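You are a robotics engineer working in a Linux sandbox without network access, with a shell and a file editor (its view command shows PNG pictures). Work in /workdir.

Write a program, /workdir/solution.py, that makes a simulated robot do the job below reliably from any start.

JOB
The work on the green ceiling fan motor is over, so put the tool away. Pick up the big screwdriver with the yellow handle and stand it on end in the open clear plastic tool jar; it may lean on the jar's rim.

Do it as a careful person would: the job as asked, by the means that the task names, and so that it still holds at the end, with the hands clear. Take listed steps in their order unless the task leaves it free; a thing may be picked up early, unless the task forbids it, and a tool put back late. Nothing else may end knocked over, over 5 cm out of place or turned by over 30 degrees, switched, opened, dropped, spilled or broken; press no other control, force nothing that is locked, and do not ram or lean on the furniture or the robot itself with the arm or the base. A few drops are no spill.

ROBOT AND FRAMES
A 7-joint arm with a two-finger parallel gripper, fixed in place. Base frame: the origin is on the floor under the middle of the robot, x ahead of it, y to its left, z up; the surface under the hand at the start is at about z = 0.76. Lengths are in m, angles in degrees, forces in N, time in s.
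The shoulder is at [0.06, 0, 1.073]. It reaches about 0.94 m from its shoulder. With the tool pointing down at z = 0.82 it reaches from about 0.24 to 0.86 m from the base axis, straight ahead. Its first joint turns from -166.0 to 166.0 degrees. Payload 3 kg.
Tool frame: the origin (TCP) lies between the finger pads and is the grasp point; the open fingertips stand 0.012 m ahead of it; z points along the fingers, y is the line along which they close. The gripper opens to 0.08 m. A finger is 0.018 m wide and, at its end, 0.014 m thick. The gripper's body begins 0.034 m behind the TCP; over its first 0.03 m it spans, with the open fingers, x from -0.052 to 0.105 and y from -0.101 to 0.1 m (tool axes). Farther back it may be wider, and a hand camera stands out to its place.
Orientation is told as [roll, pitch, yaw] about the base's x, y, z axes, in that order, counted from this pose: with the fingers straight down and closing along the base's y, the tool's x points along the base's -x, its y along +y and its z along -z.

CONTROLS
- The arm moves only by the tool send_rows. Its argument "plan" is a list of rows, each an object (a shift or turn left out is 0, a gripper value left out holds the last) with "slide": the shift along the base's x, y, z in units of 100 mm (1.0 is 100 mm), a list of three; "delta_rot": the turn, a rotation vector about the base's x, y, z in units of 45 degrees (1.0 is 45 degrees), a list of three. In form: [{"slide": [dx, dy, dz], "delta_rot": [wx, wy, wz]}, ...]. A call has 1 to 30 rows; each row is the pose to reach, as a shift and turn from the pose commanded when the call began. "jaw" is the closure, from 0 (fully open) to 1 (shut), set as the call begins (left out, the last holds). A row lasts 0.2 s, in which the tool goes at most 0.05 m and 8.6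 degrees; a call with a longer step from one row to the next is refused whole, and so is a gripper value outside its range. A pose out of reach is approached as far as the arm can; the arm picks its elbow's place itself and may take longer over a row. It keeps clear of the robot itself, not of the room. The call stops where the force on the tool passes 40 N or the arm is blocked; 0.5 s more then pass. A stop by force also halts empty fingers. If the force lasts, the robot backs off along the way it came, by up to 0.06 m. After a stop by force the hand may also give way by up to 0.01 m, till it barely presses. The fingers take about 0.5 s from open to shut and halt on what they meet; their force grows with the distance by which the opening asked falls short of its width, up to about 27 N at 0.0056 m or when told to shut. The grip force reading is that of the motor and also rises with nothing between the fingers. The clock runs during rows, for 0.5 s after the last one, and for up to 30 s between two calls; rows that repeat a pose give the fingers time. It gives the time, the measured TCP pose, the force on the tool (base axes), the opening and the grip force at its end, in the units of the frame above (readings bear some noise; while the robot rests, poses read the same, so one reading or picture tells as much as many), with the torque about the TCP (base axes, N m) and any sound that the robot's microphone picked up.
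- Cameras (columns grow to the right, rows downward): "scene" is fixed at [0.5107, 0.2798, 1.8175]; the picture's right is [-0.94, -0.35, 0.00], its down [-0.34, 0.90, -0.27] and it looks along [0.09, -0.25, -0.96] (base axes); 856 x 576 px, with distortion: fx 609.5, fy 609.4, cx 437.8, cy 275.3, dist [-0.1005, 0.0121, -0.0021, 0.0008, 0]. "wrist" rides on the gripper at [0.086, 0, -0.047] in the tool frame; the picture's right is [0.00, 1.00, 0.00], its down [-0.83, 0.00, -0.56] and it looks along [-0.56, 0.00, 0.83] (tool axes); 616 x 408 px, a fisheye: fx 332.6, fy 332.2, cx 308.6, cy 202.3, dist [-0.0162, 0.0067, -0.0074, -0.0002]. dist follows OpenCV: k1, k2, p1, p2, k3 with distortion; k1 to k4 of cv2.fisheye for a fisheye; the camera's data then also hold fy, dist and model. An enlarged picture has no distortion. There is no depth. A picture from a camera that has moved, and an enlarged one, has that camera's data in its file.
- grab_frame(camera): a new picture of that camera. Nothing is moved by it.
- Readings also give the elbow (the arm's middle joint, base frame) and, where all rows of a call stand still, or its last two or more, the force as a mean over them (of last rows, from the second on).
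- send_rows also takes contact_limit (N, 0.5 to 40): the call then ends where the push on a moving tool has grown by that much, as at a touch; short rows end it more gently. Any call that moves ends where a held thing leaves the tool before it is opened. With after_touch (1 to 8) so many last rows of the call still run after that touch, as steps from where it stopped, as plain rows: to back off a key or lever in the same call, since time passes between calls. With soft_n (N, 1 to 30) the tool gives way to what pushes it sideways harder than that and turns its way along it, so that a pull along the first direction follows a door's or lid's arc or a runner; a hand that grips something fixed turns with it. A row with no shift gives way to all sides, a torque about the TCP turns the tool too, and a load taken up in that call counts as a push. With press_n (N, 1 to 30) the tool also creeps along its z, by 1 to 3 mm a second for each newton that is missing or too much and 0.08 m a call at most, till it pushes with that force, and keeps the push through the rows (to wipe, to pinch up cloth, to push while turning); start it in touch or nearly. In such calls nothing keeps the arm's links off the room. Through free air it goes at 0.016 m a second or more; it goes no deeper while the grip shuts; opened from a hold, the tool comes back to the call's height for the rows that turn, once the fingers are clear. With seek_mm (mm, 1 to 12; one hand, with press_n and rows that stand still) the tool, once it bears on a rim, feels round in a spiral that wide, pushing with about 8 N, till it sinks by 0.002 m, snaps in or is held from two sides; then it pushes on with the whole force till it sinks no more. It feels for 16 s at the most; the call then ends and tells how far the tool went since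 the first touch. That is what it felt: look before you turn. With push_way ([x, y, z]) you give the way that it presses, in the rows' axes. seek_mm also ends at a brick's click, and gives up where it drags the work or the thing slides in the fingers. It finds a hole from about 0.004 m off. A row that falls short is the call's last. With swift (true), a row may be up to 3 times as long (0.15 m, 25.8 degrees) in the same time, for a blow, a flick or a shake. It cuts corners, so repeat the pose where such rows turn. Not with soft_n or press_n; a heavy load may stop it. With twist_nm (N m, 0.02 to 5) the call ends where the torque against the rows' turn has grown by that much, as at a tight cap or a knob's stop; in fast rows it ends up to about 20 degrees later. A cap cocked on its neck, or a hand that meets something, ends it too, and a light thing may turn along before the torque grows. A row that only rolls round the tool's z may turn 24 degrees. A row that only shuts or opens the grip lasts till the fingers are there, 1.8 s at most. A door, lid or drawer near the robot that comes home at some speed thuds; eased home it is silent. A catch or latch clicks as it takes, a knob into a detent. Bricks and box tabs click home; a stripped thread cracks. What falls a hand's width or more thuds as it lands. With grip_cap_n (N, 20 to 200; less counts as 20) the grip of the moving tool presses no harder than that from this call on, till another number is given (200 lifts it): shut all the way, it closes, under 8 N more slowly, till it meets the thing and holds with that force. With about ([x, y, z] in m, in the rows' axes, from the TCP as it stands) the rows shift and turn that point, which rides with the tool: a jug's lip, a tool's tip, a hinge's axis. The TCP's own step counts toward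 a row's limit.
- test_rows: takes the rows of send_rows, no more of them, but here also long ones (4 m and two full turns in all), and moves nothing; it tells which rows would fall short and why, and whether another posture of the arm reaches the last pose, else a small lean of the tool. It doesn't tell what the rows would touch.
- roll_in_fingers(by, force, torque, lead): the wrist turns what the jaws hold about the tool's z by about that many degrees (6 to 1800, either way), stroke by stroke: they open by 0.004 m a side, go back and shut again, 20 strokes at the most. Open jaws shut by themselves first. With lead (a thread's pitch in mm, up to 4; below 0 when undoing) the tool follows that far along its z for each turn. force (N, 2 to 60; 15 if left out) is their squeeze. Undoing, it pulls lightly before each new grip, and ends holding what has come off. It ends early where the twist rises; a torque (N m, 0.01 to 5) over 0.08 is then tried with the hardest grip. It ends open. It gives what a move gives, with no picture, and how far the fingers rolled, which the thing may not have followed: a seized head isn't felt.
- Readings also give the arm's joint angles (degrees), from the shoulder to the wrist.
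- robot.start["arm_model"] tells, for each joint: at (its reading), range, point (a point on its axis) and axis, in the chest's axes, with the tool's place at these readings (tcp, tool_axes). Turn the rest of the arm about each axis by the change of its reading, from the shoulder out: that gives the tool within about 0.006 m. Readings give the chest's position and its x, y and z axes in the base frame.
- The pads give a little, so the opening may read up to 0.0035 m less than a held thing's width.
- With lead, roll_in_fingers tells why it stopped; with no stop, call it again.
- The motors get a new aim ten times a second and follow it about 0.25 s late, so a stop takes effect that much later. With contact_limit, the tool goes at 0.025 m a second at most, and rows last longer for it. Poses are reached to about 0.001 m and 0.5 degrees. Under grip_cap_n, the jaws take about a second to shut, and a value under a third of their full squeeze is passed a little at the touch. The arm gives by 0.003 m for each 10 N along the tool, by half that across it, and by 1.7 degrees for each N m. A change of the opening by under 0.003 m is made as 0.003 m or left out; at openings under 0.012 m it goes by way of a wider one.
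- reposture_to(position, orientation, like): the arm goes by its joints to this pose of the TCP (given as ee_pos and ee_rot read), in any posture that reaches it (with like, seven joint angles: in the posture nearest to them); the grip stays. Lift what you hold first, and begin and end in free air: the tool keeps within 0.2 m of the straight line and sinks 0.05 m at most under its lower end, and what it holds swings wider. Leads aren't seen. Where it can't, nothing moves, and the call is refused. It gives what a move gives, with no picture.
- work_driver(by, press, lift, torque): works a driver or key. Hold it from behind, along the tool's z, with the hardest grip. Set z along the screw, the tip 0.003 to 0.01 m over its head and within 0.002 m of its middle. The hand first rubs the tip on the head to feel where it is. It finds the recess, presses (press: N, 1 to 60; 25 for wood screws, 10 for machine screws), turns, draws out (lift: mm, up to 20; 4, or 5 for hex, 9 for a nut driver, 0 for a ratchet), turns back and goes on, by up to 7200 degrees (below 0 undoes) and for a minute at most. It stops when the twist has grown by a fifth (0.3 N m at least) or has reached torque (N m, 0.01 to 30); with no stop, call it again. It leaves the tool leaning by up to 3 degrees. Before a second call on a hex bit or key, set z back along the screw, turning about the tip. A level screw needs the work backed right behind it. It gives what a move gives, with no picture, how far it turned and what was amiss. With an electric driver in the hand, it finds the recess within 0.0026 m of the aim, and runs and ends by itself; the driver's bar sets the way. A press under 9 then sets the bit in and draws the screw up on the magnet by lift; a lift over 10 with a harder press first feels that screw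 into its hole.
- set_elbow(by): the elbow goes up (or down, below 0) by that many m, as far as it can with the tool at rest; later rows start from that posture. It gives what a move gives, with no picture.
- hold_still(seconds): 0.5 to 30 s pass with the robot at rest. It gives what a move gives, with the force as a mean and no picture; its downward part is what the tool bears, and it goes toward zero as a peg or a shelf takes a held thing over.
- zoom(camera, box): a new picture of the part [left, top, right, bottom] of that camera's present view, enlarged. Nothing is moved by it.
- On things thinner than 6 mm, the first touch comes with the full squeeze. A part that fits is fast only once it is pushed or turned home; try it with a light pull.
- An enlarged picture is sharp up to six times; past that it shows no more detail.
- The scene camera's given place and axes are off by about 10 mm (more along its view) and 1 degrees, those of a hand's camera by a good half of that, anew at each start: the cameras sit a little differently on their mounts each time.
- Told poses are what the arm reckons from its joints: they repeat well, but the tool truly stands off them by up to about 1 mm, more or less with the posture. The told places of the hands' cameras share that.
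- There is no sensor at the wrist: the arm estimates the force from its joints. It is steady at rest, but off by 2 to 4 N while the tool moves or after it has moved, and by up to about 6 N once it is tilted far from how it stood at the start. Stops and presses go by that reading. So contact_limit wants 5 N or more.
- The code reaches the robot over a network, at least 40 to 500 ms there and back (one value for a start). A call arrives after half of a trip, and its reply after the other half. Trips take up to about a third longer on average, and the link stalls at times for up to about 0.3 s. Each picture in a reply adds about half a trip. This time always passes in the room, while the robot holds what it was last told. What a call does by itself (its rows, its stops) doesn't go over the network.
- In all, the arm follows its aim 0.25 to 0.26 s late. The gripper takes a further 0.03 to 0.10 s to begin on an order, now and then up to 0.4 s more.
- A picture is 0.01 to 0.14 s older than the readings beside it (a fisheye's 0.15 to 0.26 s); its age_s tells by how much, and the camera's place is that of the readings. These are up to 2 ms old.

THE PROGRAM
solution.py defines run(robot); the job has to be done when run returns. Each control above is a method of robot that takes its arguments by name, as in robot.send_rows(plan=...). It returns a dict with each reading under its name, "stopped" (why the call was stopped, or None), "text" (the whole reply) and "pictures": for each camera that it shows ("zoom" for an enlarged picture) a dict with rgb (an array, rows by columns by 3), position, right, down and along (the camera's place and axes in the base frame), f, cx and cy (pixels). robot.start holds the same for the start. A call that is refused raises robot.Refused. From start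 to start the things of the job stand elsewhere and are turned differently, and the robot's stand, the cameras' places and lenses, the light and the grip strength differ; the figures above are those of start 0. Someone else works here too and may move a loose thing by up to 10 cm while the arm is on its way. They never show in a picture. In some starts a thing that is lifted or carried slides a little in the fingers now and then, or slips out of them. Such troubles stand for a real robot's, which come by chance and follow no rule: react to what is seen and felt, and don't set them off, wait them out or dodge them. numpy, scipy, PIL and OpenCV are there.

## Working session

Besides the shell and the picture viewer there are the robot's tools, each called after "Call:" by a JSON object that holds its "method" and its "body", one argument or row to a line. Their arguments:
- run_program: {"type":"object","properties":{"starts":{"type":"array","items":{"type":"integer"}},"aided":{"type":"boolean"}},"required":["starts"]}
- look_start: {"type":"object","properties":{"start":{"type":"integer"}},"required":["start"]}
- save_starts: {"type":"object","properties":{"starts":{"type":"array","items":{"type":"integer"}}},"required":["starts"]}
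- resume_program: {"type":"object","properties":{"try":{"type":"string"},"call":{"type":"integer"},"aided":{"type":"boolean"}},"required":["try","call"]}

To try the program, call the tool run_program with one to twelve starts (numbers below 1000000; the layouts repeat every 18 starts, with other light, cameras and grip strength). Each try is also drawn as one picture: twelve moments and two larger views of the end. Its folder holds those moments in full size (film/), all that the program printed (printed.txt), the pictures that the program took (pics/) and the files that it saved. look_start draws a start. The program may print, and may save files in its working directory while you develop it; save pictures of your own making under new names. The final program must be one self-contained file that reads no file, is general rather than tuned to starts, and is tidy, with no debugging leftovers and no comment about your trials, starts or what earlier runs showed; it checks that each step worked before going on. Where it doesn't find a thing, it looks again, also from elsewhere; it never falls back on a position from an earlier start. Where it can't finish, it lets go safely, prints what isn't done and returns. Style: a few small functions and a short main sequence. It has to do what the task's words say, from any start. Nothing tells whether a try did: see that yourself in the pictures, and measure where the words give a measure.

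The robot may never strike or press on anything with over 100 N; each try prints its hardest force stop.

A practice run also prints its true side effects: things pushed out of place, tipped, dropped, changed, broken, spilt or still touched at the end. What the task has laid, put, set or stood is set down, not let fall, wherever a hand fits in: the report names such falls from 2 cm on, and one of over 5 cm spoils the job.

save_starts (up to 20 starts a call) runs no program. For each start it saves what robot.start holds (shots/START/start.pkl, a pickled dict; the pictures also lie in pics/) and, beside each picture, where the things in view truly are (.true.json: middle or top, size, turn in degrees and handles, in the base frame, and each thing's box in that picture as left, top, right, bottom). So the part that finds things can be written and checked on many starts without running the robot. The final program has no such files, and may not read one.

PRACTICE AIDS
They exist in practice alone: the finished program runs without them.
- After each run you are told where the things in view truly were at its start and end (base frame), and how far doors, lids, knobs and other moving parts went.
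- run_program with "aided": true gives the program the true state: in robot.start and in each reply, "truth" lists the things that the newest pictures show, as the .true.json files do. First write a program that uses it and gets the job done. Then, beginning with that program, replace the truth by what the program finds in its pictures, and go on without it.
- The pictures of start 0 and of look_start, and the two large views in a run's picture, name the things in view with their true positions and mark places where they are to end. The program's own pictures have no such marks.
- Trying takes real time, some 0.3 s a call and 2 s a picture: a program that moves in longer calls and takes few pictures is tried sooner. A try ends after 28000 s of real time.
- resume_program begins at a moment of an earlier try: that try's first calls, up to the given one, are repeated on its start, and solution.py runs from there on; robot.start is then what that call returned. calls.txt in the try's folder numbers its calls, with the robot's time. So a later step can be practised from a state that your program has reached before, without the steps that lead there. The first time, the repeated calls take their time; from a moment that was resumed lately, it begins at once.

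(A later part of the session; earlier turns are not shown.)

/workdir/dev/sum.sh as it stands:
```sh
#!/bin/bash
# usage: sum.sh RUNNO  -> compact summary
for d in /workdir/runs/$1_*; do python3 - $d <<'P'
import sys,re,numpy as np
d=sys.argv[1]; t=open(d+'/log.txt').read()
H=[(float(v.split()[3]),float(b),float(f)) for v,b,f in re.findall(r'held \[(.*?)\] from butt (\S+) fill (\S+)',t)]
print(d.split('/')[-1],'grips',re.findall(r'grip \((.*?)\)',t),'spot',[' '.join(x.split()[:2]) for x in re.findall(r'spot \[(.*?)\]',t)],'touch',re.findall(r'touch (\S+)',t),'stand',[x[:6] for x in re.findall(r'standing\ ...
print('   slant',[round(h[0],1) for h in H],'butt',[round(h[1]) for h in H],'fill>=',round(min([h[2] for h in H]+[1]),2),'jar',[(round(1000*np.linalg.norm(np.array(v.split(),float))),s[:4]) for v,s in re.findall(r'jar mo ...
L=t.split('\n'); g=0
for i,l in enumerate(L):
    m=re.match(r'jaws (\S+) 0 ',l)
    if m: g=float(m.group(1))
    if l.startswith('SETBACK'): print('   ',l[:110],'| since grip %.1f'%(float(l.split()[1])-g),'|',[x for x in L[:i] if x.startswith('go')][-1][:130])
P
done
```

Call:
{"method": "run_program", "body": {
  "starts": [127,128,104,120]
}}

```text
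start 127: the program ran to its end; ended at 127 s after 84 calls; force stops 0; side effects: none; picture: runs/019_start127/film.png
truly, at the start (base frame, m): yellow screwdriver middle [0.508, 0.385, 0.772], turned -160.0 degrees; plastic jar middle [0.815, 0.067, 0.85], turned -90.0 degrees
truly, at the end (base frame, m): yellow screwdriver middle [0.82, 0.063, 0.875], turned 67.0 degrees; plastic jar middle [0.816, 0.067, 0.85], turned -90.0 degrees; small screwdriver middle [0.792, 0.248, 0.765], turned 64.0 degrees; cover screw middle [0.892, 0.308, 0.801], turned -90.0 degrees; green screwdriver middle [0.825, 0.069, 0.814], turned 103.0 degrees; brown wire middle [0.885, 0.416, 0.828]; big spanner middle [0.796, 0.147, 0.766], turned -177.0 degrees; centre punch middle [0.81, 0.065, 0.802], turned 104.0 degrees; yellow wire middle [0.893, 0.417, 0.828]; small spanner middle [0.831, 0.185, 0.762], turned 138.0 degrees; ring spanner middle [0.884, 0.191, 0.767], turned -62.0 degrees; blue pliers middle [0.671, 0.072, 0.766], turned -159.0 degrees; old bearing middle [0.782, 0.075, 0.769], turned -90.0 degrees; green motor shaft middle [0.893, 0.392, 0.794], turned to -0.0 degrees (shut 0.0, open 360.0); green fan motor middle [0.893, 0.392, 0.79], turned -90.0 degrees; hex screw middle [0.897, 0.282, 0.764], turned 145.0 degrees
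truly, parts that move: blue pliers handle turns from 0 (shut) to 32 (open) degrees: 0 at the start, 0 to 0 on the way, 0 at the end; green motor shaft turns from 0 (shut) to 360 (open) degrees: -0 at the start, -0 to -0 on the way, -0 at the end; red pliers handle turns from 0 (shut) to 32 (open) degrees: -0 at the start, -0 to -0 on the way, -0 at the end
Setback: a move was cut short (stopped in row 5: the held thing left the tool; the commanded pose is now the measured one)
The screwdriver stands in the jar.

start 128: the program ran to its end; ended at 219 s after 110 calls; force stops 0; side effects: none; picture: runs/019_start128/film.png
truly, at the start (base frame, m): yellow screwdriver middle [0.622, 0.338, 0.772], turned -81.0 degrees; plastic jar middle [0.815, 0.117, 0.85], turned -90.0 degrees
truly, at the end (base frame, m): yellow screwdriver middle [0.816, 0.114, 0.874], turned 61.0 degrees; plastic jar middle [0.815, 0.117, 0.85], turned -90.0 degrees; green screwdriver middle [0.825, 0.119, 0.814], turned 103.0 degrees; small screwdriver middle [0.792, 0.298, 0.765], turned 64.0 degrees; centre punch middle [0.81, 0.115, 0.802], turned 104.0 degrees; big spanner middle [0.796, 0.197, 0.766], turned -177.0 degrees; blue pliers middle [0.671, 0.122, 0.766], turned -159.0 degrees; small spanner middle [0.831, 0.235, 0.762], turned 138.0 degrees; cover screw middle [0.892, 0.358, 0.801], turned -90.0 degrees; blue pliers handle middle [0.686, 0.11, 0.766], turned to 0.0 degrees (shut 0.0, open 32.0); old bearing middle [0.781, 0.125, 0.769], turned -90.0 degrees; wire connector middle [0.785, 0.095, 0.772], turned -90.0 degrees; red pliers middle [0.66, 0.07, 0.77], turned -179.0 degrees; ring spanner middle [0.884, 0.241, 0.767], turned -62.0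 degrees; brown wire middle [0.885, 0.466, 0.828]; yellow wire middle [0.893, 0.467, 0.828]
truly, parts that move: blue pliers handle turns from 0 (shut) to 32 (open) degrees: 0 at the start, 0 to 0 on the way, 0 at the end; red pliers handle turns from 0 (shut) to 32 (open) degrees: -0 at the start, -0 to -0 on the way, -0 at the end; green motor shaft turns from 0 (shut) to 360 (open) degrees: -0 at the start, -0 to -0 on the way, -0 at the end
Setback: a move was cut short (stopped in row 4: the held thing left the tool; the commanded pose is now the measured one)
Setback: a move was cut short (stopped in row 16: the held thing left the tool; the commanded pose is now the measured one)
The screwdriver stands in the jar.

start 104: the program ran to its end; ended at 88 s after 60 calls; force stops 0; side effects: none; picture: runs/019_start104/film.png
truly, at the start (base frame, m): yellow screwdriver middle [0.66, 0.393, 0.772], turned 124.0 degrees; plastic jar middle [0.865, 0.067, 0.85], turned -90.0 degrees
truly, at the end (base frame, m): yellow screwdriver middle [0.872, 0.061, 0.876], turned 69.0 degrees; plastic jar middle [0.866, 0.067, 0.85], turned -90.0 degrees; small screwdriver middle [0.842, 0.248, 0.765], turned 64.0 degrees; green screwdriver middle [0.875, 0.069, 0.814], turned 103.0 degrees; cover screw middle [0.942, 0.308, 0.801], turned -90.0 degrees; centre punch middle [0.86, 0.065, 0.802], turned 104.0 degrees; big spanner middle [0.846, 0.147, 0.766], turned -177.0 degrees; small spanner middle [0.881, 0.185, 0.762], turned 138.0 degrees; brown wire middle [0.935, 0.416, 0.828]; yellow wire middle [0.943, 0.417, 0.828]; cover screw middle [0.871, 0.437, 0.801], turned -90.0 degrees; blue pliers middle [0.721, 0.072, 0.766], turned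 -159.0 degrees; ring spanner middle [0.934, 0.191, 0.767], turned -62.0 degrees; old bearing middle [0.832, 0.075, 0.769], turned -90.0 degrees; blue pliers handle middle [0.736, 0.06, 0.766], turned to 0.0 degrees (shut 0.0, open 32.0); hex screw middle [0.947, 0.282, 0.764], turned 145.0 degrees
truly, parts that move: blue pliers handle turns from 0 (shut) to 32 (open) degrees: 0 at the start, 0 to 0 on the way, 0 at the end; green motor shaft turns from 0 (shut) to 360 (open) degrees: -0 at the start, -0 to -0 on the way, -0 at the end; red pliers handle turns from 0 (shut) to 32 (open) degrees: -0 at the start, -0 to -0 on the way, -0 at the end
The screwdriver stands in the jar.

start 120: the program ran to its end; ended at 110 s after 63 calls; force stops 0; side effects: none; picture: runs/019_start120/film.png
truly, at the start (base frame, m): yellow screwdriver middle [0.617, 0.369, 0.772], turned -92.0 degrees; plastic jar middle [0.815, 0.067, 0.85], turned -90.0 degrees
truly, at the end (base frame, m): yellow screwdriver middle [0.821, 0.064, 0.874], turned 74.0 degrees; plastic jar middle [0.816, 0.067, 0.85], turned -90.0 degrees; small screwdriver middle [0.792, 0.248, 0.765], turned 64.0 degrees; green screwdriver middle [0.825, 0.069, 0.814], turned 103.0 degrees; cover screw middle [0.892, 0.308, 0.801], turned -90.0 degrees; centre punch middle [0.81, 0.065, 0.802], turned 104.0 degrees; big spanner middle [0.796, 0.147, 0.766], turned -177.0 degrees; small spanner middle [0.831, 0.185, 0.762], turned 138.0 degrees; blue pliers middle [0.671, 0.072, 0.766], turned -159.0 degrees; cover screw middle [0.821, 0.437, 0.801], turned -90.0 degrees; old bearing middle [0.782, 0.075, 0.769], turned -90.0 degrees; ring spanner middle [0.884, 0.191,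 0.767], turned -62.0 degrees; blue pliers handle middle [0.686, 0.06, 0.766], turned to 0.0 degrees (shut 0.0, open 32.0); hex screw middle [0.897, 0.282, 0.764], turned 145.0 degrees; wire connector middle [0.785, 0.045, 0.772], turned -90.0 degrees; green motor shaft middle [0.893, 0.392, 0.794], turned to -0.0 degrees (shut 0.0, open 360.0)
truly, parts that move: blue pliers handle turns from 0 (shut) to 32 (open) degrees: 0 at the start, 0 to 0 on the way, 0 at the end; green motor shaft turns from 0 (shut) to 360 (open) degrees: -0 at the start, -0 to -0 on the way, -0 at the end; red pliers handle turns from 0 (shut) to 32 (open) degrees: -0 at the start, -0 to -0 on the way, -0 at the end
The screwdriver stands in the jar.
```

```bash
cd /workdir && dev/sum.sh 019 | cut -c1-300; cut -c1-200 runs/019_start128/log.txt | grep -v "^mouth\|^lying\|^seat" | head -90
```

```text
019_start104 grips ['0.068, 0, 0', '0.027, 16, 0'] spot ['0.0195 0.0325'] touch ['0.0025'] stand ['0.0028', '0.0135']
   slant [16.2, 16.3, 16.3, 16.1, 16.0, 16.3] butt [28, 27, 24, 22, 22, 20] fill>= 0.96 jar [(3, '0.53'), (95, '0.20')]
019_start120 grips ['0.068, 180, 0', '0.027, 16, 0'] spot ['0.0185 0.033'] touch ['0.0006'] stand ['0.002', '0.0133']
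   slant [15.5, 15.5, 15.5, 15.5, 15.6, 15.5] butt [25, 25, 26, 26, 26, 25] fill>= 0.96 jar [(1, '0.43'), (104, '0.19')]
019_start127 grips ['0.068, 0, 0', '0.068, 0, 0', '0.027, 16, 0'] spot ['0.021 0.03', '0.0215 0.0305'] touch ['0.0012'] stand ['0.0028', '0.0031', '0.0135']
   slant [15.6, 16.1, 16.0, 16.0, 16.1, 16.2] butt [25, 23, 23, 23, 23, 24] fill>= 0.94 jar [(0, '0.52'), (98, '0.21')]
    SETBACK 30.7 a move was cut short (stopped in row 5: the held thing left the tool; the commanded pose is now t | since grip 1.6 | go 30.7 [  0.5715   0.2553   0.8084 300.9959   0.      90.    ] [ 0.0056  0.098   0.0005 67.9039 -0.1    -0.1   ] w 0.0 F [0.2, 0.
019_start128 grips ['0.068, 0, 0', '0.068, 180, 0', '0.027, 16, 0', '0.027, 16, 0'] spot ['0.0185 0.033', '0.0185 0.033', '0.0185 0.033'] touch ['-0.0007'] stand ['0.002', '0.002', '0.0021', '0.0129']
   slant [15.1, 15.8, 15.6, 12.2, 14.8, 15.1, 15.4] butt [26, 25, 24, 20, 21, 21, 19] fill>= 0.9 jar [(1, '0.75'), (2, '0.25')]
    SETBACK 44.4 a move was cut short (stopped in row 4: the held thing left the tool; the commanded pose is now t | since grip 1.9 | go 44.4 [  0.4777   0.3022   0.8084 214.4555   0.      90.    ] [   0.0965    0.0844   -0.0005 -107.2559   -0.1      -0.2   ] w 0.
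    SETBACK 132.3 a move was cut short (stopped in row 16: the held thing left the tool; the commanded pose is now | since grip 5.0 | go 132.3 [  0.4479   0.4388   0.9817 304.7348   0.      15.1415] [ 0.0165 -0.0246 -0.0022  0.0573  0.0391  7.8584] w 0.0 F [0.7, 3
go 6.7 [  0.5967   0.2864   1.1457 303.5238   0.      48.5714] [ 0.      0.0001 -0.0003 -0.123  -0.2243 -0.1718] w 0.0801 F [0.0, 3.8, -1.3] q [73.2, 12.1, -36.6, 100.2, -35.5, 76.2, -75.9] None
go 8.5 [  0.6915   0.2647   1.12   303.5238   0.      40.    ] [-0.0002 -0.0001 -0.0008  0.1464 -0.1928 -0.0004] w 0.0801 F [-0.4, 1.5, -1.1] q [64.3, 27.2, -37.4, 89.0, -36.4, 70.0, -80.0] None
standing? 0.002
go 11.4 [  0.7627   0.19     1.04   304.7462   0.      40.    ] [ 0.0004 -0.0004 -0.0006 -0.176  -0.1928 -0.0004] w 0.0801 F [-0.6, 2.6, -1.9] q [54.3, 36.4, -38.4, 89.2, -33.9, 55.0, -82.4] None
go 14.3 [  0.7884   0.153    1.04   304.7462   0.      40.    ] [-0.0002  0.0003 -0.0002 -0.0991 -0.1288  0.0998] w 0.0801 F [0.9, 2.9, -1.7] q [49.7, 37.9, -38.1, 87.2, -33.3, 52.3, -85.3] None
spot [0.0185 0.033  0.    ]
go 20.0 [  0.4633   0.3239   1.18   304.7462   0.      85.    ] [-0.     -0.0004 -0.0002 -0.0547 -0.0996  0.1   ] w 0.0801 F [0.4, -0.1, -0.5] q [69.2, -8.9, -26.7, 111.4, -9.1, 77.4, -79.9] None
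grip (0.068, 0, 0) [ 0.6109  0.3917  0.7734 99.0271  0.     90.    ]
go 27.3 [  0.574    0.3748   1.0525 150.4569   0.      87.25  ] [ 0.     -0.0004  0.0002  0.148   0.0999 -0.05  ] w 0.0801 F [-1.1, 0.0, -0.2] q [69.6, 21.0, -39.2, 98.2, 16.8, 67.6, 54.8] None
go 30.0 [ 0.6109  0.3917  1.01   99.0271  0.     88.    ] [ 0.0002  0.0001 -0.0002 -0.0237  0.0999 -0.    ] w 0.0801 F [1.1, -1.4, -2.0] q [71.0, 32.4, -44.5, 92.4, 26.6, 65.0, 100.8] None
go 33.5 [ 0.6129  0.3901  0.8534 99.2507  0.     90.    ] [ 0.0003 -0.0007 -0.0003 -0.051  -0.2    -0.1   ] w 0.0801 F [-0.9, 0.5, 0.3] q [67.2, 45.3, -37.7, 95.8, 34.2, 50.8, 96.3] None
jaws 35.8 0.05 0.0501 0.1
go 37.5 [ 0.6129  0.3905  0.8184 99.1649  0.     90.    ] [-0.0001 -0.0002 -0.0006 -0.0649  0.      0.    ] w 0.0501 F [-0.1, 1.6, 1.1] q [65.6, 48.7, -35.5, 94.9, 35.8, 48.2, 95.6] None
go 40.6 [ 0.6129  0.3905  0.7734 99.1649  0.     90.    ] [-0.0003  0.0001  0.0001 -0.0649  0.      0.    ] w 0.0501 F [0.2, 1.3, 0.6] q [63.5, 53.3, -32.6, 93.2, 37.7, 44.9, 94.8] None
jaws 42.5 0 0.0224 38.6
go 44.4 [  0.4777   0.3022   0.8084 214.4555   0.      90.    ] [   0.0965    0.0844   -0.0005 -107.2559   -0.1      -0.2   ] w 0.0 F [-0.8, 0.2, 0.2] q [68.8, 44.7, -34.4, 103.6, 36.0, 42.9, 87.7] st
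SETBACK 44.4 a move was cut short (stopped in row 4: the held thing left the tool; the commanded pose is now the measured one)
jaws 46.1 0.05 0.0501 0.0
go 48.4 [  0.5742   0.3866   1.01   107.1997  -0.1     89.8   ] [ 0.0001 -0.0006  0.0006 -0.1    -0.      0.    ] w 0.0501 F [1.5, 1.2, 0.3] q [77.1, 26.5, -46.4, 100.8, 21.7, 61.9, 96.1] None
jaws 49.9 0.08 0.0801 0.0
go 55.8 [  0.4884   0.338    1.1416 260.1389  -0.0226  66.729 ] [-0.0002 -0.     -0.0003  0.0611  0.0226 -0.229 ] w 0.0801 F [-1.8, 1.9, -1.5] q [67.8, 10.5, -26.6, 94.5, -10.0, 94.5, -38.5] None
go 58.3 [  0.4633   0.3239   1.18   304.7462   0.      60.    ] [ 0.0002 -0.0004  0.0005  0.0538  0.     -0.2   ] w 0.0801 F [0.4, 3.2, -1.3] q [70.9, -5.1, -20.5, 109.8, -30.9, 85.0, -68.7] None
go 62.0 [  0.6915   0.2647   1.12   303.5238   0.      40.    ] [ 0.0001 -0.0005  0.0004 -0.1307 -0.2566 -0.1007] w 0.0801 F [1.3, 2.4, -1.6] q [60.2, 26.2, -32.1, 88.4, -38.8, 71.5, -78.8] None
standing? 0.002
go 65.8 [  0.7615   0.1918   1.04   304.9062   0.      40.    ] [-0.0002 -0.0007 -0.0001  0.0466  0.1291  0.1998] w 0.0801 F [-0.1, 2.2, -2.6] q [51.3, 34.6, -34.0, 89.5, -37.4, 55.8, -80.6] None
go 68.8 [  0.7872   0.1549   1.04   304.9062   0.      40.    ] [ 0.0003  0.0001 -0.0004  0.0466  0.1291  0.1998] w 0.0801 F [-0.3, 2.8, -1.8] q [46.8, 36.4, -33.9, 87.3, -36.7, 53.0, -83.6] None
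spot [0.0185 0.033  0.    ]
go 75.0 [  0.4634   0.3238   1.18   304.7348   0.      85.    ] [ 0.0003 -0.0005  0.0005  0.2827  0.1992 -0.    ] w 0.0801 F [0.2, 0.1, -0.4] q [67.2, -8.9, -24.8, 111.6, -9.0, 77.2, -80.3] None
grip (0.068, 180, 0) [  0.5619   0.3856   0.7734 272.2353   0.      90.    ]
go 78.7 [  0.5619   0.3856   1.01   272.2353   0.      88.    ] [ 0.0002 -0.0007  0.0002 -0.1353  0.     -0.2   ] w 0.0801 F [2.1, 0.9, -0.6] q [60.5, 20.1, -25.2, 102.6, 7.6, 60.5, -59.4] None
go 81.5 [  0.5625   0.3889   0.8534 272.2464   0.      90.    ] [ 0.0001 -0.0007 -0.0004  0.0536 -0.1     0.    ] w 0.0801 F [-1.0, 2.8, 0.6] q [58.5, 33.9, -22.1, 107.5, 18.3, 42.1, -66.3] None
jaws 83.7 0.05 0.0501 0.1
go 85.2 [  0.5624   0.389    0.8184 272.2551   0.      90.    ] [ 0.0003 -0.0006  0.0001  0.0449  0.      0.    ] w 0.0501 F [0.0, 0.4, 0.4] q [56.9, 37.6, -20.2, 107.0, 19.6, 38.8, -67.1] None
go 88.4 [  0.5624   0.389    0.7734 272.2551   0.      90.    ] [ 0.0007 -0.0004 -0.0001  0.0449  0.      0.    ] w 0.0501 F [0.4, 0.5, -0.3] q [54.9, 42.9, -17.6, 105.4, 21.1, 35.0, -68.0] None
jaws 89.8 0 0.0224 39.1
go 95.8 [  0.5735   0.3149   0.8084 160.4699   0.      90.    ] [ 0.0003 -0.0002 -0.0004  0.2301  0.     -0.1   ] w 0.0224 F [-0.8, 3.0, 1.2] q [70.6, 41.8, -39.8, 112.7, 41.0, 40.7, 24.5] None
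go 98.3 [  0.5537   0.2881   0.8084 124.7348   0.      90.    ] [-0.     -0.0002  0.      0.0656  0.1    -0.2   ] w 0.0224 F [-1.0, 2.3, 0.2] q [77.1, 41.5, -46.3, 118.8, 47.8, 40.6, 54.3] None
go 99.9 [  0.5537   0.2881   0.7764 124.7348   0.      90.    ] [ 0.0001  0.0002  0.      0.0656  0.1    -0.2   ] w 0.0224 F [0.4, 0.3, 0.0] q [74.1, 44.8, -42.3, 117.3, 50.7, 38.1, 52.5] None
go 101.4 [  0.5537   0.2881   0.7724 124.7348   0.      90.    ] [ 0.0002  0.0002  0.0023  0.0654  0.1    -0.1   ] w 0.0224 F [-0.3, -0.4, 1.1] q [74.0, 45.1, -42.2, 117.2, 50.7, 38.0, 52.6] stopped i
jaws 102.7 0.05 0.0496 0.1
go 105.3 [  0.5539   0.2883   1.01   124.8002   0.1     89.9   ] [-0.0008 -0.0002  0.0002 -0.      0.      0.    ] w 0.0496 F [-0.3, 0.7, 1.1] q [96.1, 20.6, -70.2, 117.3, 23.1, 57.7, 69.4] None
jaws 106.6 0.08 0.0795 0.0
grip (0.027, 16, 0) [  0.5777   0.2523   0.7755 304.6604   0.     106.    ]
go 113.9 [  0.5743   0.2574   1.01   278.9661   0.0143  88.2714] [-0.0003  0.0004  0.0001 -0.0661 -0.0143 -0.1714] w 0.0795 F [-1.4, 0.5, 0.0] q [72.3, 12.3, -47.2, 116.8, 8.7, 55.7, -78.2] None
go 115.9 [  0.5777   0.2523   1.01   304.6604   0.      88.    ] [-0.0003  0.0002  0.0001  0.1361 -0.0999 -0.    ] w 0.0795 F [-2.1, 0.8, 0.5] q [68.1, 11.2, -43.2, 117.3, 7.0, 54.4, -103.4] None
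go 118.8 [  0.5748   0.2558   0.8555 304.7195   0.     106.    ] [-0.0003  0.0001  0.0001 -0.0017  0.2885 -0.0998] w 0.0795 F [-1.4, -1.0, 1.3] q [51.7, 28.3, -29.5, 117.4, 40.9, 48.2, -130.6] None
jaws 121.0 0.05 0.0496 0.0
go 122.5 [  0.5753   0.2553   0.8205 304.7741   0.     106.    ] [-0.0002  0.     -0.0002  0.0985  0.0962 -0.1   ] w 0.0496 F [-2.5, -1.4, 1.2] q [50.9, 32.9, -28.3, 116.3, 44.8, 46.4, -133.7] None
go 125.7 [  0.5753   0.2553   0.7755 304.7741   0.     106.    ] [-0.0003 -0.0001  0.      0.0985  0.0962 -0.1   ] w 0.0496 F [0.6, 0.7, 0.3] q [48.0, 38.3, -24.5, 114.5, 48.4, 43.1, -136.8] None
jaws 127.3 0 0.0224 38.6
held [26.5515  1.6588 -2.4007 15.1415] from butt 26.2568 fill 0.9684
go 132.3 [  0.4479   0.4388   0.9817 304.7348   0.      15.1415] [ 0.0165 -0.0246 -0.0022  0.0573  0.0391  7.8584] w 0.0 F [0.7, 3.3, -3.1] q [118.0, 60.0, -70.4, 103.8, -8.9, 72.7, -71.0] stopped in 
SETBACK 132.3 a move was cut short (stopped in row 16: the held thing left the tool; the commanded pose is now the measured one)
go 133.7 [  0.4644   0.4142   1.01   304.7921   0.0391  23.    ] [ 0.0003 -0.0007  0.     -0.0001  0.0002  0.1   ] w 0.0 F [0.5, 4.8, -3.0] q [119.0, 57.6, -72.4, 103.5, -10.7, 74.4, -72.4] None
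jaws 135.3 0.08 0.0801 0.1
go 137.7 [  0.4634   0.3238   1.18   304.7348   0.      60.    ] [ 0.0002 -0.0011 -0.0001  0.0658  0.1729 -0.2002] w 0.0801 F [0.4, 1.0, -3.0] q [143.9, 27.0, -107.2, 111.7, -4.6, 76.7, -88.9] None
go 141.4 [  0.6915   0.2647   1.12   303.5238   0.      40.    ] [ 0.0008 -0.0009  0.0001  0.0232 -0.1288  0.0998] w 0.0801 F [-0.4, 3.0, -0.2] q [85.2, 43.4, -69.8, 90.5, -10.2, 62.9, -94.2] None
standing? 0.0021969
go 144.1 [  0.7615   0.1918   1.04   304.9062   0.      40.    ] [ 0.0001 -0.0003  0.0002 -0.0126 -0.2571 -0.0007] w 0.0801 F [-2.2, 4.1, -1.2] q [71.3, 50.0, -63.5, 90.9, -7.3, 49.4, -96.9] None
go 147.1 [  0.7872   0.1549   1.04   304.9062   0.      40.    ] [ 0.0001 -0.0005  0.0002 -0.0126 -0.2571 -0.0007] w 0.0801 F [-0.4, 3.6, -2.1] q [66.1, 51.3, -62.9, 88.8, -5.7, 47.0, -100.2] None
spot [0.0185 0.033  0.    ]
go 152.6 [  0.4633   0.3239   1.18   304.7462   0.      85.    ] [-0.0001 -0.0004 -0.0003  0.0451 -0.0996 -0.    ] w 0.0801 F [-1.2, 1.6, 0.6] q [147.4, 21.0, -116.3, 111.2, 14.0, 78.4, -98.1] None
grip (0.027, 16, 0) [  0.5137   0.2332   0.7755 286.2284   0.     106.    ]
go 156.4 [  0.5137   0.2332   1.01   286.2284   0.      88.    ] [ 0.0004 -0.0008  0.0002 -0.0284  0.     -0.1   ] w 0.0801 F [-0.2, -0.1, -0.1] q [124.7, 13.8, -98.9, 130.1, 14.6, 53.4, -89.6] None
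go 159.3 [  0.5131   0.2364   0.8555 286.2837   0.     106.    ] [ 0.0003 -0.0001  0.0003  0.1438 -0.0961  0.    ] w 0.0801 F [-0.3, -0.1, 0.1] q [75.1, 24.1, -49.5, 132.5, 55.4, 42.5, -123.4] None
jaws 161.4 0.05 0.0501 0.1
go 163.0 [  0.513    0.2355   0.8205 286.3774   0.     106.    ] [ 0.0004 -0.0008 -0.0003  0.0501 -0.0961  0.    ] w 0.0501 F [1.0, 0.3, 0.7] q [70.6, 29.1, -44.2, 131.1, 61.5, 41.1, -128.3] None
go 166.2 [  0.513    0.2355   0.7755 286.3774   0.     106.    ] [ 0.0002 -0.0008  0.0004  0.0501 -0.0961  0.    ] w 0.0501 F [-0.4, -0.2, 0.0] q [66.9, 35.6, -39.3, 128.6, 69.0, 40.0, -133.8] None
jaws 167.6 0 0.0224 39.2
held [25.2432  1.2641 -1.6262 15.8159] from butt 24.7308 fill 0.9762
go 172.9 [  0.4476   0.4516   0.9833 304.7462   0.      15.8159] [ 0.0008 -0.0004  0.0001 -0.0872  0.2976 -0.1186] w 0.0224 F [1.8, 2.0, -1.7] q [119.3, 73.9, -75.2, 94.3, -1.6, 80.7, -76.2] None
held [25.0838  1.6858 -1.2158 15.5917] from butt 24.4876 fill 0.9171
go 177.5 [  0.7209   0.2711   1.1855 304.7462  -0.      15.5917] [ 0.0004 -0.001   0.0003 -0.0613  0.1089  0.208 ] w 0.0224 F [-1.3, 2.8, -2.2] q [87.0, 63.2, -84.6, 84.0, -10.4, 60.8, -96.4] None
jar moved [0.    0.001 0.   ] 0.75231636
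held [20.8029  1.0542  0.527  12.1908] from butt 20.2225 fill 0.8953
go 181.7 [  0.8176   0.1305   1.1898 304.7462  -0.      12.1908] [ 0.0004 -0.0012  0.      0.1653 -0.1065  0.1088] w 0.0224 F [-0.1, 3.8, -2.1] q [69.7, 64.8, -83.6, 81.8, -10.8, 45.7, -99.1] None
held [21.3274  1.2467  0.0782 14.8398] from butt 20.596 fill 0.9706
go 187.6 [  0.8117   0.121    1.0939 304.7462   4.4198  16.9903] [ 0.0004 -0.0004 -0.0003 -0.0795 -0.1549 -0.1054] w 0.0224 F [0.6, 0.7, -2.3] q [71.2, 67.8, -79.6, 90.0, -7.6, 38.7, -91.1] None
held [22.1608  1.262  -0.0663 15.051 ] from butt 21.4178 fill 0.9769
go 193.2 [  0.7977   0.0963   1.0086 304.7462  15.6172  22.5242] [-0.0001 -0.0006 -0.0001  0.1858 -0.0007  0.2784] w 0.0224 F [1.2, 1.1, -1.6] q [72.5, 70.0, -76.0, 101.4, -1.5, 23.9, -80.9] None
jar moved [0.002 0.    0.   ] 0.25635123
held [20.0646  1.1601  0.4359 15.3674] from butt 19.2317 fill 0.9799
go 196.6 [  0.7982   0.0975   0.9942 304.7462  15.1378  22.6191] [ 0.0003 -0.0008  0.0002  0.2319 -0.0587 -0.0772] w 0.0224 F [1.2, 0.0, -1.3] q [72.0, 71.3, -75.2, 101.0, -1.7, 23.8, -80.0] None
go 201.1 [  0.7982   0.0975   0.9712 304.7462  15.1378  22.6191] [-0.     -0.0003  0.0093  0.196   0.1097 -0.0646] w 0.0224 F [0.8, 1.2, 0.5] q [71.7, 72.4, -74.5, 100.9, -1.6, 23.3, -78.7] stopped in
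touch -0.0007
jaws 202.5 0.03 0.0305 0.0
jaws 203.8 0.042 0.0426 0.0
jaws 205.2 0.056 0.0554 0.3
jaws 206.6 0.08 0.0795 0.1
go 209.5 [  0.7524   0.1628   1.0005 304.9422  15.2474  22.5545] [ 0.0002 -0.0002 -0.0003  0.      0.      0.    ] w 0.0795 F [1.3, 3.7, -2.8] q [82.6, 69.9, -76.8, 105.3, -3.0, 29.5, -76.7] None
```

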